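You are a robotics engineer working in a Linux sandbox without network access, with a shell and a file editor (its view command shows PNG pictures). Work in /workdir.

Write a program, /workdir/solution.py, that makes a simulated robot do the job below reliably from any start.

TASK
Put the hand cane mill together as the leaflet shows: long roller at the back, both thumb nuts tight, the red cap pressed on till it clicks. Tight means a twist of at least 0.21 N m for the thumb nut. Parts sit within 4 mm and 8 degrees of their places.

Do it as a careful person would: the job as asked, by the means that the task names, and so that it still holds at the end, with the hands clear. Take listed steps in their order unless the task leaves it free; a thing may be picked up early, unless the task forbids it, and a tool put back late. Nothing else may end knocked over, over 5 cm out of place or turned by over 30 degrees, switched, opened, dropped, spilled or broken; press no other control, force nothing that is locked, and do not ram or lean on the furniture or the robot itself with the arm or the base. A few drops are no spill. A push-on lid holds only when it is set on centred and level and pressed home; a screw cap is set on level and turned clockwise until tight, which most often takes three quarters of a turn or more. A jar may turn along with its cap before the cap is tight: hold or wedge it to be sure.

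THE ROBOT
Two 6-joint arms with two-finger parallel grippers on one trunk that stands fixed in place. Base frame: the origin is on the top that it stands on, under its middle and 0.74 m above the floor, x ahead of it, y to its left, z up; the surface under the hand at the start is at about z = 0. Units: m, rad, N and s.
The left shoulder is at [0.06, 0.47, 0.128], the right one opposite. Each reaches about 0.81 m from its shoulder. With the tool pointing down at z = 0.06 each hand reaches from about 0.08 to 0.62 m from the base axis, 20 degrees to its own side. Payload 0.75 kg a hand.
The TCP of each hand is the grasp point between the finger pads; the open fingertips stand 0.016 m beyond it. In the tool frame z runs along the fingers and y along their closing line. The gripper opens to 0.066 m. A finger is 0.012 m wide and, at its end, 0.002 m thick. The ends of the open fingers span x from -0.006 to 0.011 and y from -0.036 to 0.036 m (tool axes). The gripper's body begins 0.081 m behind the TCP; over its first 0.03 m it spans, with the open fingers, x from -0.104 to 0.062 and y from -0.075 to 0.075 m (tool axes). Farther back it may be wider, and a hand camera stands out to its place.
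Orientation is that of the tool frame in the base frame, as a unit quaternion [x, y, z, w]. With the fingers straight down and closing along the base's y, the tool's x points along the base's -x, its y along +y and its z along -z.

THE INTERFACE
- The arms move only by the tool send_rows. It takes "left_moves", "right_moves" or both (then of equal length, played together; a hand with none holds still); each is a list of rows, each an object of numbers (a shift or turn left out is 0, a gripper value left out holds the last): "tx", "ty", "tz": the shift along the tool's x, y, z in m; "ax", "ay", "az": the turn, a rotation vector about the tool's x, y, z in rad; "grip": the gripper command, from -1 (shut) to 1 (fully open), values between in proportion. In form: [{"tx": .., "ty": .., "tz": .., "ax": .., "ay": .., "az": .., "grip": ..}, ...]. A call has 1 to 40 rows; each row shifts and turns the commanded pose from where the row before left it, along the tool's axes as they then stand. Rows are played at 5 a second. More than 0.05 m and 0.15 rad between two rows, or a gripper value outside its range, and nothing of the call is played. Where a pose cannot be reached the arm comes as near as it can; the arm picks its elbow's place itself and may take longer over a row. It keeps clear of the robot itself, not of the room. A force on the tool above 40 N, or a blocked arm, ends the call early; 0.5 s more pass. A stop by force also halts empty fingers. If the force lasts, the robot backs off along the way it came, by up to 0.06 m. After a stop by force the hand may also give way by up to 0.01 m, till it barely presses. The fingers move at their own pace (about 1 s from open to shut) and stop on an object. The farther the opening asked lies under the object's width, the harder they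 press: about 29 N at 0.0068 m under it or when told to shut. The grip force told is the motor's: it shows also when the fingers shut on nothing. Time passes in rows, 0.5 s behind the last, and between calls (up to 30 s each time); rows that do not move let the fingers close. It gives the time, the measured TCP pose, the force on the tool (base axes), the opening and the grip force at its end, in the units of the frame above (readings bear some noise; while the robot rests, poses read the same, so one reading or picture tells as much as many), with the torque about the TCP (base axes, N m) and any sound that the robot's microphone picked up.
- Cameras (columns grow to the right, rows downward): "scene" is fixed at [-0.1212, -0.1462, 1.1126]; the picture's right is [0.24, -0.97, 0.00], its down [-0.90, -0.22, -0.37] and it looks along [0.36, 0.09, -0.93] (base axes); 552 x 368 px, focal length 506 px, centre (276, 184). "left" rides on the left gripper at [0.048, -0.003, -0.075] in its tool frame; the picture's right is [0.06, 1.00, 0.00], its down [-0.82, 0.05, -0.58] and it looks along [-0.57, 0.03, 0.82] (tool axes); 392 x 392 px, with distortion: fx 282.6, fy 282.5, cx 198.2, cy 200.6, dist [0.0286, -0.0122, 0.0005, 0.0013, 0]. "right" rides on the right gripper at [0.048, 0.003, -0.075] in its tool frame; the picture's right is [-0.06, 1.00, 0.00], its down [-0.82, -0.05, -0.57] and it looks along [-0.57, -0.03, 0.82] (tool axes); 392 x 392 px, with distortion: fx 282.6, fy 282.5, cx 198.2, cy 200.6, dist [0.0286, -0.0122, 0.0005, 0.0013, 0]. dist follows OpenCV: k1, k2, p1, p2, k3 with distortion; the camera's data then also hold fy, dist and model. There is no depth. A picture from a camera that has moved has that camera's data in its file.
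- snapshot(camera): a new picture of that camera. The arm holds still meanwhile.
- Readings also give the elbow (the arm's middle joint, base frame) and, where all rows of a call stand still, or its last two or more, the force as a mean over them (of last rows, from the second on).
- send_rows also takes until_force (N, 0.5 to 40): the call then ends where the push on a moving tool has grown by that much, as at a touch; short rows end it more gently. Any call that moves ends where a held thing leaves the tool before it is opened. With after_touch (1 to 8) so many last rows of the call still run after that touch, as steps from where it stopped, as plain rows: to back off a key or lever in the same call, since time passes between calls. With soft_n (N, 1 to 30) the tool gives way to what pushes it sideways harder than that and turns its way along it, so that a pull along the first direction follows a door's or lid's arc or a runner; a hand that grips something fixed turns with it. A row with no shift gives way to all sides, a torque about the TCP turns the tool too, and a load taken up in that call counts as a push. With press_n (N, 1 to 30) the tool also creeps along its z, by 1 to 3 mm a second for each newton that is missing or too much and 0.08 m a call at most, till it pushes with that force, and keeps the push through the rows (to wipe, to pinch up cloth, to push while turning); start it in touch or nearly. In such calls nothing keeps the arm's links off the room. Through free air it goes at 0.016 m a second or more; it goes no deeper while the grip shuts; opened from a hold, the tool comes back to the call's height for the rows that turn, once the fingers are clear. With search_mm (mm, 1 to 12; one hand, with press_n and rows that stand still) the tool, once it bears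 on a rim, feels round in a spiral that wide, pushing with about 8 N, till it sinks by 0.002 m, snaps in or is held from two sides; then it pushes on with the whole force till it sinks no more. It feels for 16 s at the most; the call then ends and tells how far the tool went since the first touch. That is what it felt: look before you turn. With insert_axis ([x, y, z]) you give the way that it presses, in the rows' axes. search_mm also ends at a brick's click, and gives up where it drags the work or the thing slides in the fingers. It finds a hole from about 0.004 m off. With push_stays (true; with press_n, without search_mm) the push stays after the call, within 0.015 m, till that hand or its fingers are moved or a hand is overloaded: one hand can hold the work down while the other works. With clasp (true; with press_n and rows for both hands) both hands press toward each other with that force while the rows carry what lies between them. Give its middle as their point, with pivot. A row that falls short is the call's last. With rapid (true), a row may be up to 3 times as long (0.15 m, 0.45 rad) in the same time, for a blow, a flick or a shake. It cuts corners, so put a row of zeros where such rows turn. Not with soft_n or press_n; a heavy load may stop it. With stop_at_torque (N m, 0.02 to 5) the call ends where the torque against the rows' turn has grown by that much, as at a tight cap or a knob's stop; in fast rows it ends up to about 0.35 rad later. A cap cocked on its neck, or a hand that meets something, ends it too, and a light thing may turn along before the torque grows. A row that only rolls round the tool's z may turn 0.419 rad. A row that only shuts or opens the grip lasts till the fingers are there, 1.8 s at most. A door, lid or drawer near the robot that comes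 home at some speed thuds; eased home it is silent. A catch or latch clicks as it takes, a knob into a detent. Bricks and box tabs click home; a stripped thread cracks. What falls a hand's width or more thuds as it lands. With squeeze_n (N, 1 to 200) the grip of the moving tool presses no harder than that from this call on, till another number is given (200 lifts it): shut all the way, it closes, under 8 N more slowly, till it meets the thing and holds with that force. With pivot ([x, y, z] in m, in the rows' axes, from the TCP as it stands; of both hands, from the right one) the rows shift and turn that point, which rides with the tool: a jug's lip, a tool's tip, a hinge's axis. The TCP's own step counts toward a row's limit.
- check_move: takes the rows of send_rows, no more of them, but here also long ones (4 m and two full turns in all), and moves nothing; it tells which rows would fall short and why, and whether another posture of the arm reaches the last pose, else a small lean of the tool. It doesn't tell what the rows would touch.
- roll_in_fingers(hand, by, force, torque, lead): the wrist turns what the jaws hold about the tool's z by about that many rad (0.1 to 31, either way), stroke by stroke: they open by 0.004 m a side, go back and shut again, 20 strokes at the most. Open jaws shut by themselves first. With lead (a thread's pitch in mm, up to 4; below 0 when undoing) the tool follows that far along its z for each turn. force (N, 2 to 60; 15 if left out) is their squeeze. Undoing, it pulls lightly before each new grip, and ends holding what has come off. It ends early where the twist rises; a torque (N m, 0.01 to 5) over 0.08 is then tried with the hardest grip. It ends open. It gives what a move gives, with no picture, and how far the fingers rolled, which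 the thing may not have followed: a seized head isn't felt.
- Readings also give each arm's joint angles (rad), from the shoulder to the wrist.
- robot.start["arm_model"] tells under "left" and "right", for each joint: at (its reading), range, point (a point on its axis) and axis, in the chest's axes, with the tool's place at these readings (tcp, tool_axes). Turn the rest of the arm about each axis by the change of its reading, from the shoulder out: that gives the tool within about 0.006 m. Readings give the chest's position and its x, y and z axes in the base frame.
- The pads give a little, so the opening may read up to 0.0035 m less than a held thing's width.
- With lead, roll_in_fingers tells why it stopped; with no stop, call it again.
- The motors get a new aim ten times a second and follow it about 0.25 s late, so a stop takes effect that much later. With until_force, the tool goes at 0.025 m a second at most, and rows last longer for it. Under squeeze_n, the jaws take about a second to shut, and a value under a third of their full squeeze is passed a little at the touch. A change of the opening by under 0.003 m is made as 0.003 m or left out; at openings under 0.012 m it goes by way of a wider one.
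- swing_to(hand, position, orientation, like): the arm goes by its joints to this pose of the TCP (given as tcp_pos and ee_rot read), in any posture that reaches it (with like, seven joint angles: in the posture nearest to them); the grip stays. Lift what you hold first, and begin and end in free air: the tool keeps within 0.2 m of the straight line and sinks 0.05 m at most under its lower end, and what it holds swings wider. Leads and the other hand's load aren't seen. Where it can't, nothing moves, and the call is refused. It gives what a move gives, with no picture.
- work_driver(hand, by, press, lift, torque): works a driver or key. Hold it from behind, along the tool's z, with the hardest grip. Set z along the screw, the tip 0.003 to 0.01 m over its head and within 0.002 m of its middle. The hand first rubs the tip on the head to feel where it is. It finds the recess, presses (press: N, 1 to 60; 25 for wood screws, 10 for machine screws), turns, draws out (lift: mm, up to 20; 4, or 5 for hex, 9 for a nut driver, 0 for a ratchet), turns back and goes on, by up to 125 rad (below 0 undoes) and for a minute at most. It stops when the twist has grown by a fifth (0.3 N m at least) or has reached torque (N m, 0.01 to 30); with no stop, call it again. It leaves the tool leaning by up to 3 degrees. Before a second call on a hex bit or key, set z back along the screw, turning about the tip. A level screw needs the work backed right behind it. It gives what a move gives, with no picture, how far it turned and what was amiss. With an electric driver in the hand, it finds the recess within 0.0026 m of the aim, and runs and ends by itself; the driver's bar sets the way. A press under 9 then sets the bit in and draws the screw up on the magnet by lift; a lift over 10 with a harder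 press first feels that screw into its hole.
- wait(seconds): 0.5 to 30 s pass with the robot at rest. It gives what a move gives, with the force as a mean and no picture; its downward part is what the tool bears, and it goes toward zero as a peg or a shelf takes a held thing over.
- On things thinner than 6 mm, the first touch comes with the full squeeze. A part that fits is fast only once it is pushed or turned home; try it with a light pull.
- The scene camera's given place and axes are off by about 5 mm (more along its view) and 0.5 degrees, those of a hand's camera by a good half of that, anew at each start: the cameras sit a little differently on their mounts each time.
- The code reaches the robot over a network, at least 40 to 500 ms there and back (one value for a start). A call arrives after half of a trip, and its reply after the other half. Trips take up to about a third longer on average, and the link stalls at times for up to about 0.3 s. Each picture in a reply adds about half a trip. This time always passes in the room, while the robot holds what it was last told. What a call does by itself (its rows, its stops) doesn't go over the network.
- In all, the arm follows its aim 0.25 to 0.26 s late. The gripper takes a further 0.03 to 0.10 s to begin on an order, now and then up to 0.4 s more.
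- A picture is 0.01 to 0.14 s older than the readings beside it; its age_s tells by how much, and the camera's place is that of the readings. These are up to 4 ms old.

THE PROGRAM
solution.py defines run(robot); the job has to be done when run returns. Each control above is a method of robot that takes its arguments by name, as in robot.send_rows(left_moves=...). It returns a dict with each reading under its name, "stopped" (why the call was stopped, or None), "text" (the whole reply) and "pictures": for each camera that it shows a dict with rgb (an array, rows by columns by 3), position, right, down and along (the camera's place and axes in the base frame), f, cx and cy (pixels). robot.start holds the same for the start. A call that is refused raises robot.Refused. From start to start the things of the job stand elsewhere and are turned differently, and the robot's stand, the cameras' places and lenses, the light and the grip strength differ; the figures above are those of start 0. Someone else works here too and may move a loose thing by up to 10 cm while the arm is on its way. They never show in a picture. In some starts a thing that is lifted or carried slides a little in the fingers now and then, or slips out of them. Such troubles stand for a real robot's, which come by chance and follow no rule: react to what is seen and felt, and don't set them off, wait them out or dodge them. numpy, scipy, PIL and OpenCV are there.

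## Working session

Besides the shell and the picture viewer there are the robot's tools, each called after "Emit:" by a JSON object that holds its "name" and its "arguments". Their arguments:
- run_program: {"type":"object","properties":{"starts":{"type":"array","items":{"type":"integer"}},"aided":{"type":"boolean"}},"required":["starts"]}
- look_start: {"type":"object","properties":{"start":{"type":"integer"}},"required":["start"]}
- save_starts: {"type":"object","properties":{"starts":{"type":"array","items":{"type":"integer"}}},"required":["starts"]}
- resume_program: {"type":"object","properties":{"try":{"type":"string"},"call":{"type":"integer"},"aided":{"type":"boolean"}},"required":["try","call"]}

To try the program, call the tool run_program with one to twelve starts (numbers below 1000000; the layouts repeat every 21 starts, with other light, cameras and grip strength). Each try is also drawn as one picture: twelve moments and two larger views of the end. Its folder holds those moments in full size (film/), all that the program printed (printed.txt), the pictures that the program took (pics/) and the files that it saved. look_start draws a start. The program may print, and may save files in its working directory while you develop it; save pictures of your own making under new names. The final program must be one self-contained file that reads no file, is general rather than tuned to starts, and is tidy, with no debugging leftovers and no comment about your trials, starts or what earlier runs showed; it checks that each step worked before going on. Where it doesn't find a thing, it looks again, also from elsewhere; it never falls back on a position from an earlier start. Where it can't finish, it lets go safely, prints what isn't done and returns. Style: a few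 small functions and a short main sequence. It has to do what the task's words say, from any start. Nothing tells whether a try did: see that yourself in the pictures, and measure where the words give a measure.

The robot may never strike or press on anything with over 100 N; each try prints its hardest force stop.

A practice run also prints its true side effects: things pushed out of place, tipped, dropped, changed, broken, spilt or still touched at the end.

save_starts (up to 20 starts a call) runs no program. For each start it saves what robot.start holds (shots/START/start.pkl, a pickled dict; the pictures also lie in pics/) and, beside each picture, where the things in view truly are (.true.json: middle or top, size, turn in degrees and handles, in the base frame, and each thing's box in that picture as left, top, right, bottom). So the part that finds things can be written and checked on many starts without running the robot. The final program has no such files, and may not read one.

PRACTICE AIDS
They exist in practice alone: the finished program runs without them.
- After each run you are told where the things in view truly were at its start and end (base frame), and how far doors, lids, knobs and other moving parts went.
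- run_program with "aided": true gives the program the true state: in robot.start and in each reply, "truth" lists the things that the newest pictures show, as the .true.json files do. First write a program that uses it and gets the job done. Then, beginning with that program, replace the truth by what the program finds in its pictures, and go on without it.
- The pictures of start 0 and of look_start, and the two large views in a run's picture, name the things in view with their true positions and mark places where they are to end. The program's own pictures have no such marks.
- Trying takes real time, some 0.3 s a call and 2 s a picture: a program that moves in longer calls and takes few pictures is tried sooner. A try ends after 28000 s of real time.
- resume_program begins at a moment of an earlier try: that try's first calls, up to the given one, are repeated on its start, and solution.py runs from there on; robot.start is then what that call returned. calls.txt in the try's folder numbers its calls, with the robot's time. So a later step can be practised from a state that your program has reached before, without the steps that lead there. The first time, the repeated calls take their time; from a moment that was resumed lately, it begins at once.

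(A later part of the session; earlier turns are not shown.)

```bash
cd /workdir && ls && wc -l src/*.py && cat src/e_arm.py
```

```text
dev
pics
runs
shots
solution.py
src
start0
   83 src/a_geometry.py
  166 src/b_shapes.py
   90 src/c_parts.py
  184 src/d_vision.py
  192 src/e_arm.py
  188 src/f_bench.py
  191 src/g_finding.py
  157 src/h_explore.py
  134 src/i_plan.py
  276 src/j_hands.py
  229 src/k_job.py
 1890 total


# ---------------------------------------------------------------- arms

LINKS = np.array([[0, 0, 0], [60, 0, 300], [0, 0, 300], [0, 0, 0], [0, 0, 0], [0, 0, 200]])
AXES = np.eye(3)[[2, 1, 1, 2, 1, 2]]
LOWEST = np.array([-2.9, -1.7, 0.42, -2.9, 0.3, -2.9])
HIGHEST = np.array([2.9, 1.15, 2.95, 2.9, 2.14, 2.9])
OPEN = 66
PAD = np.array([3, 0, 13])


def swivel(turn):
    """A turn about the tool's x and y that leaves the fingertips where they are."""
    return frame(PAD, (*turn, 0)) @ frame(-PAD)


class Arm:
    """One arm. Its poses are true ones; the offsets of its joint readings and their friction are allowed for."""

    def __init__(self, robot, side):
        self.robot, self.side = robot, side
        self.shoulder = np.array([60, 470 if side == 'left' else -470, 128])
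        self.zero, self.shift, self.way, self.clicks = np.zeros(6), np.zeros(3), np.ones(6), 0
        self.read(robot.start)
        self.aim, self.drift = self.pose, np.zeros(6)
        self.mount = inv(self.pose) @ camera_pose(robot.start['pictures'][side])
        self.held = self.grasp = self.first_grasp = None

    def chain(self, angles):
        """The frames of the six joints, and of the tool."""
        poses = [frame(self.shoulder)]
        for angle, axis, link in zip(angles, AXES, LINKS):
            poses.append(poses[-1] @ frame(turn=axis * angle))
            poses[-1][:3, 3] += poses[-1][:3, :3] @ link
        return poses

    def forward(self, angles):
        return self.chain(angles)[-1]

    def solve(self, pose):
        """Joint angles for a tool pose, elbow up; None beyond the arm's length."""
        wrist = pose[:3, 3] - LINKS[5, 2] * pose[:3, 2] - self.shoulder
        upper, fore, kink = norm(LINKS[1]), LINKS[2, 2], np.arctan2(LINKS[1, 0], LINKS[1, 2])
        cosine = (wrist @ wrist - upper ** 2 - fore ** 2) / (2 * upper * fore)
        if abs(cosine) > 1:
            return None
        bend, waist = np.arccos(cosine), np.arctan2(wrist[1], wrist[0])
        lift = np.arctan2(norm(wrist[:2]), wrist[2]) - np.arctan2(fore * np.sin(bend), upper + fore * cosine) - kink
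        rest = inv(spin(waist) @ frame(turn=(0, lift + bend + kink, 0))) @ pose
        return np.array([waist, lift, bend + kink, np.arctan2(rest[1, 2], rest[0, 2]), tilt_of(rest),
                         np.arctan2(rest[2, 1], -rest[2, 0])])

    def base_room(self, pose):
        """How far the hand is from the zone round the arm's own base that the robot keeps it out of."""
        points = apply(pose, [(0, 39, -94), (0, -39, -94), (0, 31, -33), (0, -31, -33)]) - [*self.shoulder[:2], 52]
        return (norm(np.maximum(points, [-np.inf, -np.inf, 0]), axis=1) - [152, 152, 142, 142]).min()

    def reaches(self, pose, margin=0):
        angles = self.solve(pose)
        return (angles is not None and ((angles > LOWEST + margin) & (angles < HIGHEST - margin)).all()
                and self.base_room(pose) > 0)

    @property
    def joints(self):
        return self.angles + self.zero

    @property
    def pose(self):
        return self.forward(self.joints)

    @property
    def load(self):
        """The pose of the thing in the fingers."""
        return self.pose @ self.grasp

    @property
    def holding(self):
        return self.held is not None and self.width > self.held.hold.width - 6

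    @property
    def lowest(self):
        return min(apply(pose, shape.points)[:, 2].min() for shape, pose in self.bodies(self.joints))

    def camera(self, angles, errors):
        """Where the camera is at the given readings if joints, shoulder and camera are off by further errors."""
        return frame(errors[6:9]) @ self.forward(angles + self.zero + errors[:6]) @ swivel(errors[9:]) @ self.mount

    def correct(self, errors):
        self.zero, self.mount = self.zero + errors[:6], swivel(errors[9:]) @ self.mount
        self.shift, self.shoulder, self.aim = self.shift + errors[6:9], self.shoulder + errors[6:9], frame(errors[6:9]) @ self.aim

    def read(self, reply):
        pose = frame(np.array(reply[self.side + '_tcp_pos']) * 1000 + self.shift,
                     Rotation.from_quat(reply[self.side + '_ee_rot']).as_rotvec())
        self.angles = self.solve(pose)
        self.width = reply[self.side + '_grip_width'] * 1000
        self.force, self.twist = np.array(reply[self.side + '_contact_force']), reply[self.side + '_torque'][2]
        self.clicks += any(sound in str(reply.get('heard')) for sound in ('click', 'snap'))
        self.reply = reply

    def lag(self, angles, way):
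        """How far each joint's aim must lead the joint to move it the given way, against weight and friction."""
        poses = self.chain(angles)
        elbow, wrist, tool = (apply(inv(poses[1]), poses[k][:3, 3])[0] / 1000 for k in (2, 3, 6))
        load = 0.9 * elbow + wrist + 0.5 * tool
        sag = np.array([0, -23 * load, -16 * (wrist + 0.5 * tool - 1.5 * elbow), 0, -20 * (tool - wrist), 0])
        friction = np.array([2.3, 4 + 12 * abs(load), 7.3, 2.3, 3.8, 2])
        return (sag + way * friction) / 1000 + self.drift

    def send(self, aims, **options):
        """Plays rows through the given aims of the tool. False if the robot stopped short."""
        rows = []
        for aim in aims:
            step = np.round(gap(self.aim, aim) * [.001, .001, .001, 1, 1, 1], 8)
            rows.append(dict(zip(('tx', 'ty', 'tz', 'ax', 'ay', 'az'), map(float, step))))
            self.aim = aim
        for first in range(0, len(rows), 40):
            self.read(self.robot.send_rows(**{self.side + '_moves': rows[first:first + 40]}, **options))
            if self.reply['stopped'] or 'out of reach' in self.reply['text']:
                self.rezero()
                return False
        return True

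    def rezero(self):
        """Gives the robot a known aim that leaves the arm where it is."""
        self.aim, self.drift = self.forward(self.angles + self.lag(self.angles, 0) - self.drift), np.zeros(6)
        self.read(self.robot.swing_to(hand=self.side, position=((self.aim[:3, 3] - self.shift) / 1000).tolist(),
                                      orientation=Rotation.from_matrix(self.aim[:3, :3]).as_quat().tolist(),
                                      like=self.reply[self.side + '_joint angles']))

    def follow(self, path, pace=30, free=True):
        """Moves through joint angles at about pace mm a row. In free air it learns from where it ends."""
        here, lead, aims = self.joints, self.solve(self.aim) - self.angles, []
        moved = np.zeros(6, bool)
        for there in path:
            change = there - here
            rows = int(max(norm(gap(self.forward(here), self.forward(there))[:3]) / pace,
                           abs(change).sum() / (0.004 * pace))) + 1
            turning = (change * self.way > 4e-4) | (abs(change) > 15e-4)
            moved |= turning
            self.way = np.where(turning, np.sign(change), self.way)
            for k in range(1, rows + 1):
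                angles = np.where(moved, here + change * k / rows - self.zero, self.angles)
                aims.append(self.forward(angles + np.where(moved, self.lag(angles, self.way), lead)))
            here = there
        if not self.send(aims + 2 * aims[-1:]):
            raise Trouble('the %s arm stopped short' % self.side)
        if free:
            self.drift += 0.4 * moved * (self.solve(self.aim) - self.angles - self.lag(self.angles, self.way))

    def line(self, goal, start=None):
        """Joint angles along the straight way to a pose."""
        start = self.pose if start is None else start
        step = gap(start, goal)
        count = int(max(norm(step[:3]) / 15, norm(step[3:]) / 0.1)) + 1
        path = [self.solve(start @ nudge(step * k / count)) for k in range(1, count + 1)]
        if any(angles is None for angles in path):
            raise Trouble('a pose is out of reach')
        return path

    def move(self, goal, pace=8, free=True):
        self.follow(self.line(goal), pace, free)

    def roll(self, by, step, **options):
        """Turns the wrist alone, clockwise as seen from behind it. False if the robot stopped short."""
        count = int(abs(by) / step) + 1
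        return self.send([self.aim @ spin(by * k / count) for k in range(1, count + 1)], **options)

    def press(self, newtons):
        """Pushes straight down for some seconds, and eases off."""
        self.read(self.robot.send_rows(**{self.side + '_moves': [{}] * 20}, press_n=newtons,
                                       insert_axis=(-self.pose[2, :3]).tolist()))
        log('  PRESS', newtons, self.force, self.pose[:3, 3])
        self.rezero()

    def grip(self, width, newtons=200):
        row = {'grip': float(np.clip(2 * width / OPEN - 1, -1, 1))}
        self.read(self.robot.send_rows(**{self.side + '_moves': [row]}, squeeze_n=newtons))

    def bodies(self, angles, width=None):
        """The arm's links and its load as (shape, pose)."""
        poses = self.chain(angles)
        parts = [(hand(round(width or self.width)), poses[6]), (UPPER_ARM, poses[2] @ frame(-LINKS[1])),
                 (FOREARM, poses[3] @ frame(-LINKS[2]))]
        return parts + [(self.held.shape, poses[6] @ self.grasp)] if self.held else parts

    def look(self):
        picture = self.robot.snapshot(camera=self.side)['pictures'][self.side]
        view = View(picture, self.pose @ self.mount, [(Shape(*fingers(self.width)), self.pose)])
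        view.arm, view.angles = self, self.angles
        return view
```

```bash
cd /workdir && cat src/j_hands.py
```

```text
# ---------------------------------------------------------------- looking closely

def square_hole(top):
    return Shape(rod((13, 0), (13, top), cue=UNSEEN), rod((1, 0), (1, 1)), marks=[(square(10.5, top), DARK)])


def square_end(top):
    corners = [(np.array([corner, corner * [1, 1, 0] + [0, 0, 88]]), ANY) for corner in square(10, top - 1)]
    return Shape(Solid(np.r_[square(9.9, 87), square(9.9, top - 1), square(8, top)]), marks=[(square(9, top), ANY), *corners])


# The turns to try, as step and end in degrees: first for a part's outline, then for its square alone.
UNSURE_TURNS = {'plate': (180, 360), 'gear': (10, 30), 'drive gear': (10, 30)}
SQUARES = {'gear': (square_hole(15), 30), 'drive gear': (square_hole(24), 30),
           'short roller': (square_end(104), 5), 'long roller': (square_end(128.5), 5)}
SLIDES = np.array([nudge((x, 0, z, 0, swing * DEG, 0)) for x in range(-5, 6) for z in np.arange(-4.5, 17, 1.5)
                   for swing in np.arange(-6, 6.1, 1.5)])


def sight(bench, arm, thing, span, sigma):
    """Corrects a loose thing's pose from a new picture; the first one also settles which way it is turned."""
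    view, screens, unsure = arm.look(), bench.standing(thing), not (thing.known or thing.swings)
    guesses = turns(thing.pose, *UNSURE_TURNS[thing.name]) if unsure and thing.name in UNSURE_TURNS else [thing.pose]
    found = max((refit(view, thing.shape, guess, span, sigma, screens) for guess in guesses), key=lambda found: found.quality)
    log('SIGHT', thing.name, round(found.quality, 2), found.count, found.pose[:3, 3] - thing.pose[:3, 3])
    if found.quality < (0.3 if thing.name in ROLLERS else 0.36):
        thing.give_up()
    thing.pose, thing.known = found.pose, True
    if unsure and thing.name in SQUARES:
        shape, step = SQUARES[thing.name]
        log('SQUARE', np.array([evidence([view], shape, pose, screens) for pose in turns(thing.pose, step, 90)]).round(1))
        thing.pose = max(turns(thing.pose, step, 90), key=lambda pose: evidence([view], shape, pose, screens))


def check_load(bench, arm, view):
    """Corrects where the thing sits in the fingers, in which it may slide and swing. False if that doesn't show."""
    thing, pad, screens = arm.held, arm.pose @ frame(PAD), bench.standing()
    if not arm.holding:
        raise Trouble('the %s left the fingers' % thing.name)

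    def refine(guess):
        return fit([view], thing.shape, guess, (1.2, .3, 1.2, .01, .03, .03), pad, spans=(4, 3, 2, 2), screens=screens)

    def merit(other):
        change = gap(pad, other.pose @ inv(found.pose) @ pad)
        return other.quality - 0.003 * norm(change[:3]) - 0.005 * min(30, norm(change[3:]) / DEG)

    found = refine(arm.pose @ arm.first_grasp)
    for good, swings in ((0.6, range(-26, 27, 13)), (0.45, range(-91, 92, 13))):
        if found.quality < good:
            hinges = [pad @ frame(turn=(0, swing * DEG, 0)) for swing in swings]
            other = max((refine(guess) for hinge in hinges for guess in search(
                view, thing.shape, hinge @ inv(pad) @ arm.load, hinge @ SLIDES @ inv(hinge), 3, screens)), key=merit)
            log('  alt', round(found.quality, 2), round(other.quality, 2), gap(pad, other.pose @ inv(found.pose) @ pad) / UNITS)
            if merit(other) > found.quality + 0.06:
                found, arm.first_grasp = other, inv(arm.pose) @ other.pose
    log('LOAD', thing.name, round(found.quality, 2), gap(pad, found.pose @ inv(arm.load) @ pad) / UNITS, round(arm.width, 1))
    arm.grasp = inv(arm.pose) @ found.pose
    return found.quality > 0.38


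def check_mill(bench, arm, view, span):
    """Corrects where the mill stands, if enough of it shows."""
    screens = [(thing.shape, arm.load if thing is arm.held else thing.pose) for thing in bench.things
               if not thing.fitted and thing is not bench.foot]
    found = refit(view, bench.mill(), bench.foot.pose, span, (2, 2, 1.5, .008, .008, .008), screens)
    log('MILL', round(found.quality, 2), found.count, gap(bench.foot.pose, found.pose) / UNITS)
    if found.count > 80:
        if found.quality < 0.3:
            bench.foot.give_up()
        bench.move_mill(found.pose)


def watch(bench, arm, place, span=10):
    """Looks at the load and at the mill, and tells where the load is from its place."""
    view = arm.look()
    check_mill(bench, arm, view, span)
    shown, end = check_load(bench, arm, view), bench.foot.pose @ place @ inv(arm.grasp)
    log('SEEN', gap(bench.foot.pose @ place, arm.load) / UNITS)
    if not (shown and arm.reaches(end) and clearance(arm.bodies(arm.solve(end))[:3], bench.standing() + FIXTURES) > -2):
        raise Trouble('the %s has shifted too far in the fingers' % arm.held.name)
    return gap(bench.foot.pose @ place, arm.load)


# ---------------------------------------------------------------- taking

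def approach(bench, plan, goal):
    """Brings an open hand over the thing, and plans anew if that turns out to stand otherwise than was thought."""
    for _ in range(4):
        arm, thing = plan.arm, plan.thing
        log('PLAN', thing.name, arm.side, round(plan.cost, 1), 'lean', round(180 - tilt_of(plan.grasp) / DEG), thing.middle)
        before = thing.pose
        bench.park(bench.other(arm))
        arm.grip(opening(thing, 34))
        bench.travel(arm, above(thing.pose @ plan.grip, 50))
        sight(bench, arm, thing, 25, (6, 6, 1.5, .012, .012, .1))
        if norm(thing.pose[:3, 3] - before[:3, 3]) < 10 and norm(gap(before, thing.pose)[3:]) < 5 * DEG:
            return plan
        plan = plan_move(bench, thing, goal)
        if not plan.arm:
            break
    raise Trouble('no way to take the %s to its place' % thing.name)


def close_on(bench, plan):
    """Lowers the fingers round the thing, checking where it is on the way, and shuts them."""
    arm, thing = plan.arm, plan.thing
    arm.grip(opening(thing, 14))
    clear = min(40, thing.top - apply(thing.pose @ plan.grip, PAD)[2] + 11)
    for height, pace, sigma in ((clear, 10, 2), (0, 4, 1)):
        arm.move(above(thing.pose @ plan.grip, height), pace)
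        sight(bench, arm, thing, 8, (sigma, sigma, 1.2, .007, .007, .04))
    for tries_left in (2, 1, 0):
        miss = gap(frame(PAD), inv(arm.pose) @ thing.pose @ plan.grip @ frame(PAD))
        if norm(miss[:3]) < 1.3 or not tries_left:
            break
        arm.move(thing.pose @ plan.grip, 2)
    log('miss', miss / UNITS)
    miss *= [1, 0, 1, 0, 1, not thing.hold.flats]
    arm.held, arm.grasp = thing, frame(PAD) @ nudge(miss) @ frame(-PAD) @ plan.grasp
    arm.first_grasp = arm.grasp
    arm.grip(0)


def lift_clear(bench, arm):
    """Raises the hand straight up till its load is well free of everything."""
    rise = next((rise for rise in range(0, 150, 10)
                 if clearance([(arm.held.shape, above(arm.load, rise))], bench.standing()) > 0), 0)
    arm.move(above(arm.pose, rise + 35), 6, free=False)


def take(bench, plan, goal):
    """Picks a thing up; a roller that lies swings upright between the fingers. Returns the plan that was followed."""
    plan = approach(bench, plan, goal)
    arm, thing = plan.arm, plan.thing
    close_on(bench, plan)
    if thing.swings:
        arc = [hinged(thing, plan.grasp, part) for part in np.linspace(0, 1, 10)]
        arm.grip(0, newtons=6)
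        arm.follow([angles for a, b in zip(arc, arc[1:]) for angles in arm.line(b, a)], 5, free=False)
        arm.grip(0)
    lift_clear(bench, arm)
    check_load(bench, arm, arm.look())
    if thing.name in ROLLERS and arm.width > thing.hold.width + 1:
        raise Trouble('the fingers hold the roller by its corners')
    return plan


# ---------------------------------------------------------------- placing

def bring(arm, seat, offset, free):
    """Moves the load to an offset from its seat, given in upright axes on the seat, and tells where it got to."""
    axes = seat if tilt_of(seat) < 0.1 else frame(seat[:3, 3])
    arm.move(axes @ frame(offset) @ inv(axes) @ seat @ inv(arm.grasp), 3, free)
    return gap(axes, arm.load @ inv(seat) @ axes)


def hover(arm, seat, spot, free):
    for _ in range(3):
        at = bring(arm, seat, spot, free)
        log('  over', np.array(spot), at / UNITS)
        if norm(at[:2] - spot[:2]) < 0.8:
            break
    return at


def descend(arm, seat, at, ledges):
    """Lowers the load till it stands, in short and gentle steps where it may catch."""
    track, height, stride = at[:2], at[2], 24
    while height > -6:
        before, near = at[2], [0] + [ledge for ledge in ledges if ledge < height + 4]
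        height = max([height - stride] + [min(ledge + 2, height - 2.2) for ledge in near])
        at = bring(arm, seat, (*track, height), free=False)
        log('  down', round(height, 1), at / UNITS, arm.force)
        lag, caught = at[2] - height, before - at[2] < 0.8 or any(-3 < at[2] - ledge < 1 for ledge in ledges)
        if lag > 6 or caught and (lag > 2.3 or lag > 1.3 and arm.force[2] > 8):
            break
        stride = 3 if lag > 2 else 24
    return at


def insert(bench, arm, place, ledges, depth=4):
    """Works the load down to within depth of its place on the foot, pecking where it catches on a ledge."""
    height, lead = ledges[0] + 4, np.zeros(2)
    for peck in range(14):
        seat = bench.foot.pose @ place
        aside = 0.55 * np.sqrt(max(0, peck - 1)) * np.array([np.cos(2.4 * peck), np.sin(2.4 * peck)])
        start = hover(arm, seat, (*aside + lead, height), height > ledges[0])
        end = descend(arm, seat, start, ledges)
        at = watch(bench, arm, place)
        if at[2] < depth:
            log('IN', arm.held.name, 'pecks', peck + 1)
            return
        lead, rise = np.clip(0.7 * lead + 0.3 * (start - end)[:2], -1.5, 1.5), 3.5 + 20 * norm(at[3:5])
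        height = at[2] + rise
        arm.move(above(arm.pose, rise), 3, free=False)
    raise Trouble('the %s does not go in' % arm.held.name)


def let_go(arm):
    """Opens the fingers and draws them up past the thing, which it returns."""
    thing, pose = arm.held, arm.load
    arm.grip(opening(thing, 8))
    thing.pose, thing.known, arm.held = pose, False, None
    arm.move(above(arm.pose, min(45, thing.top - arm.lowest + 15)), 5, free=False)
    return thing


def set_down(bench, arm, seat):
    """Puts the load on the table."""
    bench.travel(arm, above(seat, 16) @ inv(arm.grasp))
    check_load(bench, arm, arm.look())
    descend(arm, seat, hover(arm, seat, (0, 0, 6), True), [])
    thing = let_go(arm)
    sight(bench, arm, thing, 15, (3, 3, 2, .02, .02, .05))


def put_aside(bench, arm):
    """Sets the load down on the free spot that is easiest to get to: upright if it can, else as it hangs."""
    lift_clear(bench, arm)
    check_load(bench, arm, arm.look())
    thing, obstacles, spots = arm.held, bench.standing() + FIXTURES, free_spots(bench, arm.held)[:20]
    for attitude in (np.eye(4), arm.load):
        seats = [resting(thing.shape, spin(turn * DEG) @ attitude, spot) for spot in spots for turn in range(0, 360, 30)]
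        plan = cheapest(Plan(effort(arm, [seat @ inv(arm.grasp)], 45, opening(thing, 8), obstacles), seat=seat)
                        for seat in roomy(bench, thing, seats))
        if plan.cost < np.inf:
            bench.park(bench.other(arm))
            return set_down(bench, arm, plan.seat)
    raise Trouble('no room to put the %s down' % thing.name)


def shift(bench, thing, goal):
    """Moves a loose thing to a goal on the table."""
    log('SHIFT', thing.name, thing.middle)
    plan = plan_move(bench, thing, goal)
    if not plan.arm:
        raise Trouble('no way to move the %s' % thing.name)
    plan = take(bench, plan, goal)
    set_down(bench, plan.arm, plan.seat)


def make_room(bench, thing):
    """Moves the neighbour that is most in the way of taking a thing, if there is one; True if so."""
    neighbours = [other for other in bench.loose() if other is not thing and norm(other.middle - thing.middle) < 150]
    costs = [cheapest(takings(bench, thing, other)).cost for other in neighbours]
    if not neighbours or min(costs) + 6 >= cheapest(takings(bench, thing)).cost:
        return False
    neighbour = neighbours[np.argmin(costs)]
    shift(bench, neighbour, on_table(bench, [spot for spot in free_spots(bench, neighbour) if norm(spot - thing.middle) > 130][:6]))
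    return True


def hand_over(bench, thing, goal, limit):
    """Stands a thing where it is easier to take on, or first lays it down where it can be stood up; True if it can."""
    spots = free_spots(bench, thing)
    stop = stopover(bench, thing, [on_table(bench, [spot]) for spot in spots[:12]], goal, limit - 3)
    if not stop and limit == np.inf and (thing.upturned or thing.lying and not thing.swings):
        stops = [on_its_side(bench, spot, turn * DEG) for spot in spots[:5] for turn in range(0, 360, 45)]
        stop = stopover(bench, thing, stops, on_table(bench, spots[:3]), limit)
    if stop:
        shift(bench, thing, stop)
    return bool(stop)


def fetch(bench, things, goal):
    """Takes the handiest of some things, after moving it or a neighbour if that is needed. Returns the plan."""
    for _ in range(5):
        plan = cheapest(plan_move(bench, thing, goal) for thing in things)
        if plan.cost < 20 or not (make_room(bench, plan.thing) or hand_over(bench, plan.thing, goal, plan.cost)):
            if plan.arm:
                return take(bench, plan, goal)
            break
    raise Trouble('no way to take the %s to its place' % things[0].name)
```

```bash
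cd /workdir && cat src/k_job.py
```

```text
# ---------------------------------------------------------------- putting parts on

THREAD_PITCH = 1.25
FREE_RUN = 28
TIGHT = 0.36


def slip_on(bench, arm, place, ledges):
    """Lowers a part into its place, lets it go, and checks that it sits there."""
    insert(bench, arm, place, ledges)
    thing = let_go(arm)
    view = arm.look()
    check_mill(bench, arm, view, 10)
    seat = bench.foot.pose @ place
    found = refit(view, thing.shape, seat, 8, (1.5, 1.5, 2, .02, .02, .06), bench.standing(thing))
    thing.pose, miss = found.pose, gap(seat, found.pose)
    log('RESULT', thing.name, round(found.quality, 2), miss / UNITS, tr(thing.name))
    if found.quality < 0.25 or norm(miss[:3]) > 3.5 or norm(miss[3:5]) > 5 * DEG:
        raise Trouble('the %s does not sit in its place' % thing.name)
    return thing


def wrist_range(bench, arm):
    """The wrist's angles between which the hand can roll where it is."""
    obstacles = bench.obstacles(arm)

    def free(angle):
        angles = np.r_[arm.joints[:5], angle]
        return clearance(arm.bodies(angles)[:1], obstacles) > 3 and arm.base_room(arm.forward(angles)) > 0

    return [[arm.angles[5], *itertools.takewhile(free, np.linspace(arm.angles[5], end, 30))][-1] for end in (-2.75, 2.75)]


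def grip_anew(arm, angle, sink):
    """Lets the nut go, rolls back to a wrist angle, and holds it again, lightly."""
    arm.grip(opening(arm.held, 9))
    arm.send([arm.aim @ frame((0, 0, sink))])
    arm.roll(angle - arm.angles[5], 0.41)
    arm.grip(opening(arm.held, -4))


def tighten(arm):
    """Turns on in small steps till the twist is well over what is asked for; False if it stays low."""
    arm.grip(0)
    twists = []
    while len(twists) < 14 and max(twists, default=0) < TIGHT:
        arm.roll(0.05, 0.1)
        twists.append(arm.twist)
    log('TIGHTEN', np.array(twists))
    return np.median(twists[-3:]) > TIGHT - 0.08


def screw_on(bench, arm, place, ledges):
    """Sets a nut on its stud, runs it down in strokes of the wrist, slowly toward the end, and tightens it."""
    insert(bench, arm, place, ledges, depth=11.5)
    (first, last), turned = wrist_range(bench, arm), 0
    log('RANGE', first, last)
    arm.rezero()
    arm.send([arm.aim @ frame((0, 0, 3))])
    while turned < 2 * FREE_RUN and last - first > 1:
        fast, before = turned < FREE_RUN - 1, arm.angles[5]
        free = arm.roll(min(last - before, FREE_RUN - turned if fast else np.inf), 0.41 if fast else 0.1, stop_at_torque=0.15)
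        stroke = arm.angles[5] - before
        turned += stroke
        log('  stroke', round(turned, 1), free, arm.twist, arm.force, tr('nut'))
        if free or last - arm.angles[5] < 0.7:
            grip_anew(arm, first, stroke * THREAD_PITCH / (2 * np.pi))
        if not free and tighten(arm):
            if turned < FREE_RUN / 2:
                print('A nut is tight before it is down on the plate.')
            return let_go(arm)
    raise Trouble('the nut does not get tight')


def plan_press(bench, thing, top):
    """The handiest arm and tool pose for putting the ends of the shut fingers on a point of a thing."""
    obstacles = bench.standing(thing) + FIXTURES
    poses = [frame(top) @ tool_axes(heading * DEG, lean) @ frame((-3.2 - 4 * np.sign(lean), 0, -FINGER[0][4]))
             for heading in range(0, 360, 15) for lean in LEANS]
    return min(itertools.product(bench.arms, poses), key=lambda pair: effort(pair[0], [pair[1]], 22, 0, obstacles))


def press_on(bench, arm, place, ledges):
    """Sets the cap on its pin, and presses on it with shut fingers till it clicks."""
    insert(bench, arm, place, ledges, depth=7.5)
    cap = let_go(arm)
    arm, pose = plan_press(bench, cap, apply(bench.foot.pose @ place, (0, 0, cap.shape.height + 2)))
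    touch, clicks = inv(bench.foot.pose) @ pose, arm.clicks
    bench.park(bench.other(arm))
    arm.grip(0)
    bench.travel(arm, above(pose, 20))
    for newtons in (18, 24, 28, 30):
        check_mill(bench, arm, arm.look(), 20)
        arm.move(above(bench.foot.pose @ touch, 9), 4)
        arm.move(bench.foot.pose @ touch, 2, free=False)
        arm.press(newtons)
        arm.move(above(arm.pose, 22), 4, free=False)
        log('  cap', tr('cap'))
        if arm.clicks > clicks:
            return cap
    raise Trouble('the cap does not click')


# ---------------------------------------------------------------- the job

# Where a kind of part goes on the foot, the heights over that at which it may catch, its turns, and how it is put on.
Step = namedtuple('Step', 'name spots height ledges turns put', defaults=(None, slip_on))
STEPS = [Step('cup', [CUP_SEAT], 16, [14]),
         Step('bush', BEARINGS, 16.5, [13.5]),
         Step('short roller', BEARINGS[1:], 21, [57.4, 18, 13], range(15, 360, 30)),
         Step('long roller', BEARINGS[:1], 21, [57.4, 18, 13], range(0, 360, 90)),
         Step('spacer', STUDS, 30, [91]),
         Step('plate', [(0, PLATE_Y)], 99, [50.5, 26, 22, 8.5], [0]),
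         Step('nut', STUDS, 107, [14, 7], put=screw_on),
         Step('drive gear', BEARINGS[:1], 107.5, [52.8, 42], range(0, 360, 90)),
         Step('gear', BEARINGS[1:], 107.5, [17.5, 11.8], range(15, 360, 30)),
         Step('crank', BEARINGS[:1], 131.5, [28.8, 18], [0]),
         Step('cap', BEARINGS[:1], 147.5, [12.8], put=press_on)]


def fitted_at(bench, names, place):
    """The part with one of the names that has been put on the foot over or under a place, if any."""
    return next((thing for thing in bench.things if thing.fitted and thing.name in names
                 and norm((inv(bench.foot.pose) @ thing.pose - place)[:2, 3]) < 10), None)


def empty_places(bench, step):
    places = [frame((*spot, step.height)) for spot in step.spots]
    return [place for place in places if not fitted_at(bench, [step.name], place)]


def seats_for(bench, step, thing):
    """The poses that a thing may take on the mill; a gear's square hole has to match its roller's square."""
    for place in empty_places(bench, step):
        base = bench.foot.pose @ place
        for seat in [base @ spin(turn * DEG) for turn in step.turns] if step.turns else upright(thing, base):
            if step.name != 'gear' or abs(wrap(yaw_of(inv(fitted_at(bench, ROLLERS, place).pose) @ seat), np.pi / 2)) < 15 * DEG:
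                yield seat


def carry_over(bench, arm, place, rise):
    """Brings the load over its place. The plate would hide the mill from there, so it goes a little past it first."""
    goal = above(bench.foot.pose @ place, rise) @ inv(arm.grasp)
    for past in (75, 55, 40) if arm.held.name == 'plate' else ():
        stop = frame(-past * unit(goal[:3, 0] * [1, 1, 0])) @ goal
        if arm.reaches(stop) and clearance(arm.bodies(arm.solve(stop)), bench.obstacles(arm)) > 8:
            bench.travel(arm, stop)
            watch(bench, arm, place, 20)
            break
    bench.travel(arm, above(bench.foot.pose @ place, rise) @ inv(arm.grasp))
    watch(bench, arm, place, 20)


def fit_part(bench, step):
    """Puts one part of a step on the mill; one that is on the foot but not in its place comes first."""
    things = bench.loose(step.name)
    amiss = [thing for thing in things if bench.foot.shape.distance(apply(inv(bench.foot.pose), [thing.middle]) * [1, 1, 0])[0] < 5]
    plan = fetch(bench, amiss or things, Goal(partial(seats_for, bench, step), step.ledges[0] + 15, step.put is screw_on))
    arm, place = plan.arm, inv(bench.foot.pose) @ plan.seat
    carry_over(bench, arm, place, step.ledges[0] + 12)
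    thing = step.put(bench, arm, place, step.ledges)
    thing.pose, thing.fitted = bench.foot.pose @ place, True


def recover(bench):
    """Finds what has been lost, and empties the hands."""
    for arm in bench.arms:
        if arm.held:
            arm.grip(0)
        if arm.held and not arm.holding:
            arm.held.pose, arm.held.lost = frame(arm.load[:3, 3] * [1, 1, 0]), True
            arm.held = None
            bench.lift(arm, 165)
            arm.grip(OPEN)
    for thing in [thing for thing in bench.things if thing.lost]:
        look_again(bench, thing)
    for arm in bench.arms:
        if arm.held:
            put_aside(bench, arm)


def carry_out(bench, step):
    """Puts all parts of a step on the mill, starting afresh after trouble."""
    for _ in range(len(step.spots) + 7):
        try:
            recover(bench)
            log('=====', step.name, checkpoint(bench))
            fit_part(bench, step)
        except (Trouble, bench.robot.Refused) as trouble:
            print('Trouble with the %s: %s.' % (step.name, trouble))
            log('TROUBLE', trouble)
        if not empty_places(bench, step):
            return
    raise Lost('the %s is not in its place' % step.name)


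def release(arm):
    """Lowers the load till it stands on whatever is under it, and lets it go."""
    seat = resting(arm.held.shape, arm.load, apply(arm.load, arm.held.shape.core) * [1, 1, 0])
    with suppress(Trouble):
        descend(arm, seat, (arm.load - seat)[:3, 3], range(0, 150, 5))
    let_go(arm)


def withdraw(bench):
    """Sets down what a hand still holds, and takes both hands clear."""
    for arm in bench.arms:
        for action in (partial(put_aside, bench), release):
            with suppress(Trouble, bench.robot.Refused):
                if arm.held:
                    action(arm)
    for arm in bench.arms:
        with suppress(Trouble, bench.robot.Refused):
            bench.park(arm)


def run(robot):
    bench, steps = Bench(robot), list(STEPS)
    try:
        explore(bench)
        while steps:
            carry_out(bench, steps[0])
            steps.pop(0)
        print('The mill is put together.')
    except (Lost, Trouble, robot.Refused) as trouble:
        print('Stopped: %s. Not done: %s.' % (trouble, ', '.join(step.name for step in steps)))
    withdraw(bench)
```

```bash
cd /workdir && cat src/f_bench.py src/g_finding.py
```

```text
# ---------------------------------------------------------------- the bench: what stands where, and moving over it

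FIXTURES = [(Shape(rod((60, 0), (60, 75)), rod((35, 75), (35, 600))), frame()),
            *[(Shape(rod((105, 0), (105, 12)), rod((70, 12), (70, 150))), frame((60, y, 0))) for y in (-470, 470)]]


class Thing:
    def __init__(self, name, pose, lost=False):
        self.name, self.pose, self.lost = name, pose, lost
        self.known = self.fitted = False

    @property
    def shape(self):
        return SHAPES[self.name]

    @property
    def middle(self):
        return apply(self.pose, self.shape.core)

    @property
    def top(self):
        return apply(self.pose, self.shape.points)[:, 2].max()

    @property
    def bottom(self):
        return apply(self.pose, self.shape.points)[:, 2].min()

    @property
    def lying(self):
        return 1 < tilt_of(self.pose) < 2.3

    @property
    def swings(self):
        """Whether the thing is heavy enough to swing upright when it is lifted by its top end."""
        return self.lying and self.name in ROLLERS

    @property
    def upturned(self):
        return tilt_of(self.pose) >= 2.3 and self.name in UPTURNED_HOLDS

    @property
    def hold(self):
        return (UPTURNED_HOLDS if self.upturned else HOLDS)[self.name]

    def give_up(self):
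        """Notes that the thing must be looked for again, and ends what is being done."""
        self.lost = True
        raise Trouble('the %s is not where it should be' % self.name)


class Bench:
    def __init__(self, robot):
        self.robot = robot
        self.arms = [Arm(robot, 'left'), Arm(robot, 'right')]
        self.things = []

    @property
    def foot(self):
        for thing in self.things:
            if thing.name == 'foot':
                return thing
        raise Trouble('the foot does not show')

    def other(self, arm):
        return self.arms[arm is self.arms[0]]

    def nearest(self, point):
        return min(self.arms, key=lambda arm: norm(arm.shoulder - point))

    def loose(self, name=None):
        """The parts, or those of one name, that are not yet on the mill."""
        return [thing for thing in self.things if thing.name in HOLDS and not thing.fitted and name in (None, thing.name)]

    def missing(self, name):
        return KINDS[name].count - sum(thing.name == name for thing in self.things)

    def standing(self, *omit):
        """All things that no hand holds, as (shape, pose)."""
        omit += tuple(arm.held for arm in self.arms)
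        return [(thing.shape, thing.pose) for thing in self.things if thing not in omit]

    def obstacles(self, arm, *omit):
        other = self.other(arm)
        return self.standing(*omit) + FIXTURES + other.bodies(other.joints)

    def room(self, arm, path, obstacles):
        """The least clearance on the way from where the arm is through a list of joint angles."""
        least = 30
        for a, b in zip([arm.joints, *path], path):
            for angles in np.linspace(a, b, int(abs(b - a) @ [30, 30, 20, 10, 10, 5]) + 2)[1:]:
                least = min(least, clearance(arm.bodies(angles), obstacles), arm.base_room(arm.forward(angles)) + 20)
        return least

    def routes(self, arm, goal):
        """Ways to a pose: straight there, over the tallest of the loose things, or in a bow round the robot's trunk."""
        start, end, lowest = arm.pose, arm.solve(goal), 0
        if norm((goal - start)[:2, 3]) < 100:
            yield [end]
        else:
            lowest = start[2, 3] - arm.lowest + 15 + max((thing.top for thing in self.loose() if thing is not arm.held), default=0)
        heights, ahead = sorted({max(z, lowest) for z in (130, 190, 250, 320, 400)}), frame((130, 0, 0))
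        for tucked, z in itertools.product((None, 300), heights):
            yield [raised(arm, start, z), raised(arm, start, z, tucked), raised(arm, goal, z, tucked), raised(arm, goal, z), end]
        for z, low in itertools.product(heights, (190, 130, 0)):
            yield [raised(arm, start, low), raised(arm, ahead @ start, z), raised(arm, ahead @ goal, z), raised(arm, goal, low), end]

    def travel(self, arm, goal):
        """Takes the tool to a pose in free air, over whatever is in the way."""
        if not arm.reaches(goal):
            raise Trouble('a pose is out of reach')
        obstacles = self.obstacles(arm)
        needed = min(20, *(clearance(arm.bodies(angles), obstacles) - 2 for angles in (arm.joints, arm.solve(goal))))
        for route in self.routes(arm, goal):
            if self.room(arm, route, obstacles) >= needed:
                return arm.follow(route, 25 if arm.held else 35)
        raise Trouble('no free way for the %s arm' % arm.side)

    def lift(self, arm, z):
        """Raises a hand till it and its load are above a height."""
        if arm.lowest < z - 5:
            arm.follow([raised(arm, arm.pose, arm.pose[2, 3] + rise) for rise in np.linspace(0, z - arm.lowest, 6)[1:]], 15, False)

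    def park(self, arm):
        side = np.sign(arm.shoulder[1])
        rest = frame((270, 540 * side, 310)) @ tool_axes(0.3 * side, 0)
        if norm(gap(arm.pose, rest)[:3]) > 30:
            self.travel(arm, rest)

    def mill(self, *omit):
        """The foot and what has been put on it, as one shape."""
        return merged([(thing.shape, inv(self.foot.pose) @ thing.pose) for thing in self.things
                       if (thing.fitted or thing is self.foot) and thing not in omit])

    def move_mill(self, pose):
        shift = pose @ inv(self.foot.pose)
        for thing in self.things:
            if thing.fitted or thing is self.foot:
                thing.pose = shift @ thing.pose


def raised(arm, pose, z, radius=None):
    """Joint angles that hold the tool at height z or more over a pose, drawn in to a radius or as its reach asks."""
    pose, outward = above(pose, max(0, z - pose[2, 3])), (pose[:3, 3] - arm.shoulder) * [1, 1, 0]
    for pull in np.arange(max(0, norm(outward) - (radius or np.inf)), 400, 15):
        if arm.reaches(frame(-pull * unit(outward)) @ pose):
            return arm.solve(frame(-pull * unit(outward)) @ pose)
    return arm.solve(frame(arm.shoulder + [0, 0, z - 128] + 300 * unit(outward)) @ tool_axes(bearing(arm, pose[:3, 3]), 0.3))


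def bearing(arm, point):
    return np.arctan2(point[1] - arm.shoulder[1], point[0] - arm.shoulder[0])


def viewpoint(arm, target, distance, heading, slant):
    """The tool pose from which the hand's camera sees the target in the middle, looking slant off the vertical."""
    pose = tool_axes(heading, slant - 35 * DEG)
    camera = pose @ arm.mount
    return frame(target - distance * camera[:3, 2] - camera[:3, 3]) @ pose


def viewpoints(bench, arm, target, distances):
    """Free poses for looking at a point, the handiest first."""
    for aside, distance, slant in itertools.product((0, -.6, .6, -1.3, 1.3), distances, (.45, .2, .75, .95)):
        goal = viewpoint(arm, np.array(target), distance, bearing(arm, target) + aside, slant)
        if arm.reaches(goal, 0.03) and clearance(arm.bodies(arm.solve(goal)), bench.obstacles(arm)) > 25:
            yield goal


def varied(arm, goals, count):
    """Those of the goals whose joint angles are as unlike each other as can be."""
    goals = list(goals)
    angles, chosen = np.reshape([arm.solve(goal) for goal in goals], (-1, 6)) * [2, 1, 1, 1, 1, .3], [0][:len(goals)]
    while len(chosen) < min(count, len(goals)):
        chosen.append(norm(angles[:, None] - angles[chosen], axis=2).min(1).argmax())
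    return [goals[i] for i in sorted(chosen, key=lambda i: angles[i, 5])]


def tour(bench, arm, goals):
    """Pictures from those of the poses that the arm can get to."""
    bench.park(bench.other(arm))
    views = []
    for goal in goals:
        with suppress(Trouble):
            bench.travel(arm, goal)
            views.append(arm.look())
    return views


# ---------------------------------------------------------------- finding things in pictures

TABLE = (-40, -740), (700, 740)
Candidate = namedtuple('Candidate', 'score thing')


def resting_poses(name, tilt, floor):
    """The ways in which a thing may rest on a floor, tilted by so many degrees, with its core over the origin."""
    angles = range(0, 180 if name == 'spacer' else 360, 15) if tilt % 180 else KINDS[name].turns
    return [resting(SHAPES[name], spin(angle * DEG) @ frame(turn=(0, tilt * DEG, 0)), (0, 0, floor)) for angle in angles]


def levelled(shape, pose, rest):
    """A pose with the place and the turn of the first one, and the height and the lean of the second."""
    was, now = apply(rest, shape.core), apply(pose, shape.core)
    return spin(yaw_of(pose @ inv(rest)), (*now[:2], was[2])) @ frame(-was) @ rest


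def racked(pose, screens):
    """The pose, raised to the floor of the rack's holes if it stands in the rack."""
    inside = any(shape is SHAPES['rack'] and shape.distance((inv(place) @ pose)[None, :3, 3])[0] < 1 for shape, place in screens)
    return above(pose, RACK_FLOOR * (inside and tilt_of(pose) < 1))


def distances(screens, points, limit):
    """How far each point is from the nearest of the screens, up to a limit."""
    least = np.full(len(points), float(limit))
    for shape, pose in screens:
        local = apply(inv(pose), points)
        near = length(local - shape.middle) < shape.radius + limit
        least[near] = np.minimum(least[near], shape.distance(local[near]))
    return least


def likely_spots(views, tint, floor, height, spacing, screens, area):
    """Places on a floor that known things don't take up and that show the given tint, if there is one, at a height."""
    spots = np.mgrid[area[0][0]:area[1][0]:spacing, area[0][1]:area[1][1]:spacing, height:height + 1].reshape(3, -1).T
    if floor in DECKS:
        spots = spots[distances(screens, spots - [0, 0, height - floor], 3) < 3]
    if tint != ANY:
        votes = np.zeros(len(spots))
        for view in views:
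            seen = view.frames(spots)
            x, y = view.pixels(spots[seen]).round().astype(int).T
            votes[seen] += np.where(view.tints[tint][y, x], 1, -0.5 * view.free[y, x])
        spots = spots[votes > 0]
    margin = 3 if floor in DECKS else 12
    return spots[distances(screens, spots, margin) >= margin] * [1, 1, 0]


def best_views(views, points, screens):
    """Those views that show most of the points from near by."""
    merits = [view.sees(points, screens).mean() / norm(view.camera[:3, 3] - points[0]) for view in views]
    return [views[i] for i in np.argsort(merits)[::-1][:5] if merits[i] > 0.4 * max(merits)]


def best_spot(views, shape, rest, spots, blur):
    """The score and the pose of the spot at which a shape that rests in a given way meets the most edges."""
    middle, scores, count = spots.mean(0), np.zeros(len(spots)), 10
    for view in views:
        points, _, normals, cues = view.outline(shape, frame(middle) @ rest, 5 * blur)
        scores += view.support(view.pixels(points + (spots - middle)[:, None]), normals, cues, blur).sum(1)
        count += len(points)
    return scores.max() / np.sqrt(count), frame(spots[scores.argmax()]) @ rest


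def rough_poses(views, name, tilt, floor, spacing, screens, area):
    """The most promising poses of a thing in an area, three at one place at the most."""
    shape, rests, scored, kept = SHAPES[name], resting_poses(name, tilt, floor), [], []
    core = apply(rests[0], shape.core)
    spots = likely_spots(views, KINDS[name].tint, floor, core[2], spacing, screens, area)
    patches = np.unique(spots // (22 * spacing), axis=0, return_inverse=True)[1].ravel()
    for here in (spots[patches == patch] for patch in set(patches)):
        near = best_views(views, here[::len(here) // 8 + 1] + core, ())
        scored += [best_spot(near, LOOKS[name], rest, here, min(2.8, 0.4 * spacing)) for rest in rests if near]
    for _, pose in sorted(scored, key=lambda entry: -entry[0]):
        rivals = [other for other in kept if norm(apply(other, shape.core) - apply(pose, shape.core)) < 25]
        if len(kept) < 16 and len(rivals) < 3 and all(abs(gap(pose, other)) @ [1, 1, 1, 20, 20, 20] > 9 for other in rivals):
            kept.append(pose)
    return kept


def evidence(views, shape, pose, screens):
    """How far beyond chance the shape's outline meets edges in the views."""
    support = [view.support(*view.edges(shape, pose, screens, 6)[2:], 1.2) for view in views]
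    return sum(map(np.sum, support)) / np.sqrt(10 + sum(map(len, support)))


def candidates(views, name, tilt, floor, screens, area=TABLE):
    """The places at which a thing that rests on a floor at a given tilt fits the views best."""
    shape, lying = SHAPES[name], tilt % 180
    spacing = max(5 if lying else 3, round(shape.radius / 21))
    for rest in rough_poses(views, name, tilt, floor, spacing, screens, area):
        rest, spot = racked(rest, screens), apply(rest, shape.core) * [1, 1, 0]
        near = best_views(views, apply(rest, shape.core) + circle(20, 0, sides=6), screens)
        if lying:
            spots = spot + np.mgrid[-8:9:2, -8:9:2, :1].reshape(3, -1).T
            rest = max((best_spot(near, shape, spin((end + turn) * DEG) @ frame(-spot) @ rest, spots, 1.2)
                        for end in (0, 180) for turn in (-8, -4, 0, 4, 8)), key=lambda entry: entry[0])[1]
        pose = fit(near, shape, rest, (2 * spacing, 2 * spacing, spacing / 3, .008, .008, .15), frame(apply(rest, shape.core)),
                   spans=(3, 2) if lying else (min(8, spacing + 2), 4, 3, 2), screens=screens).pose
        yield Candidate(evidence(near, shape, pose, screens), Thing(name, levelled(shape, pose, rest)))


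def assign(wanted, found):
    """The best candidate for each of the wanted names, no two at one place."""
    places = [[] for _ in wanted]
    for candidate in sorted(found, key=lambda candidate: -candidate.score):
        place = next((place for place in places if place and norm((place[0].thing.middle - candidate.thing.middle)[:2]) < 30), None)
        places.append([candidate]) if place is None else place.append(candidate)
    table = [[next((candidate for candidate in place if candidate.thing.name == name), Candidate(0, None)) for place in places]
             for name in wanted]
    scores = np.array([[candidate.score for candidate in row] for row in table])
    log('FOUND', *[(wanted[r], round(float(scores[r, c]), 1)) for r, c in zip(*linear_sum_assignment(scores, maximize=True))])
    return [table[row][column] for row, column in zip(*linear_sum_assignment(scores, maximize=True))]


def locate(bench, views, names):
    """Adds the missing things of the given names to the bench, where they explain the views best."""
    wanted = [name for name in names for _ in range(bench.missing(name))]
    if not wanted:
        return
    screens = [(thing.shape, thing.pose) for thing in bench.things if thing.name in KINDS] + FIXTURES
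    found = [candidate for name in set(wanted) for candidate in candidates(views, name, 0, KINDS[name].height, screens)]
    weak = {name for name, candidate in zip(wanted, assign(wanted, found)) if candidate.score < 4.7}
    for family in MAY_LIE:
        for name in family & set(wanted) if family & weak else ():
            found += candidates([view.without(screens) for view in views], name, 90, 0, screens)
    bench.things += [candidate.thing for candidate in assign(wanted, found) if candidate.score > 2.7]


# ---------------------------------------------------------------- calibration

FOOT_POINTS = np.array([(x, y, FLOOR) for x in (-130, 0, 130) for y in (-58, 58)] + [(*stud, 120) for stud in STUDS])
READING_ERRORS = np.array([.04] * 6 + [2] * 3 + [.004] * 2)


def calibrate_camera(arm):
    """Finds where the camera sits on the hand, from the fingertips in its picture."""
    view = arm.look()
    view.screens = []
    tips = Shape(*fingers(arm.width, FINGER[:2]))
    found = fit([view], tips, arm.pose, [3, 3, 4, .004, .004, .004], view.camera, spans=(30, 15, 6, 3, 2, 2))
    arm.mount = inv(found.pose) @ view.camera


def sightings(bench, views, things, span):
    """Where points of the things show: numbers of view and thing, the point on the thing, and its direction in the view."""
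    for (v, view), (t, thing) in itertools.product(enumerate(views), enumerate(things)):
        whole = thing is bench.foot
        points = FOOT_POINTS if whole else thing.shape.core[None]
        points = points[view.frames(apply(thing.pose, points))]
        if len(points):
            screens = [(other.shape, other.pose) for other in things if other is not thing]
            found = fit([view], thing.shape, thing.pose, (15, 15, 15, .05, .05, .08) if whole else (15, 15, .1, .001, .001, .1),
                        start=slide(view, thing.shape, thing.pose, span, screens), screens=screens,
                        spans=(12, 8, 5, 3, 2, 2) if whole else (3, 2, 2))
            if found.quality > 0.5 and found.count > (150 if whole else 20):
                yield from ((v, t, point, unit(apply(inv(view.camera) @ found.pose, point))) for point in points)


def calibrate(bench, views, span):
    """Corrects both arms' readings and the places of the things so that all views agree."""
    things = [thing for thing in bench.things if thing.name in ('foot', *HOLDS)]
    seen = list(sightings(bench, views, things, span))
    if len(seen) < 12:
        raise Trouble('the foot does not show well enough')
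    which_view, which_thing, points, rays = map(np.array, zip(*seen))

    def unpack(values):
        errors = dict(zip(bench.arms, values[:22].reshape(2, -1) * READING_ERRORS))
        poses = [spin(turn / 20, thing.middle + [20 * x, 20 * y, 0]) @ frame(-thing.middle) @ thing.pose
                 for thing, (x, y, turn) in zip(things, values[22:].reshape(-1, 3))]
        return errors, np.array([view.arm.camera(view.angles, errors[view.arm]) for view in views]), np.array(poses)

    def misfit(values):
        _, cameras, poses = unpack(values)
        relative = inv(cameras)[which_view] @ poses[which_thing]
        expected = unit(np.einsum('nij,nj->ni', relative[:, :3, :3], points) + relative[:, :3, 3])
        return np.r_[(expected - rays)[:, :2].ravel() / 0.0015, values]

    errors, cameras, poses = unpack(least_squares(misfit, np.zeros(22 + 3 * len(things)), loss='soft_l1', ftol=1e-3).x)
    for arm in bench.arms:
        arm.correct(errors[arm])
    for view, camera in zip(views, cameras):
        view.camera = camera
    for thing, pose in zip(things, poses):
        thing.pose = pose
    log('CAL', len(seen), [(arm.zero / DEG, arm.shift) for arm in bench.arms])
```

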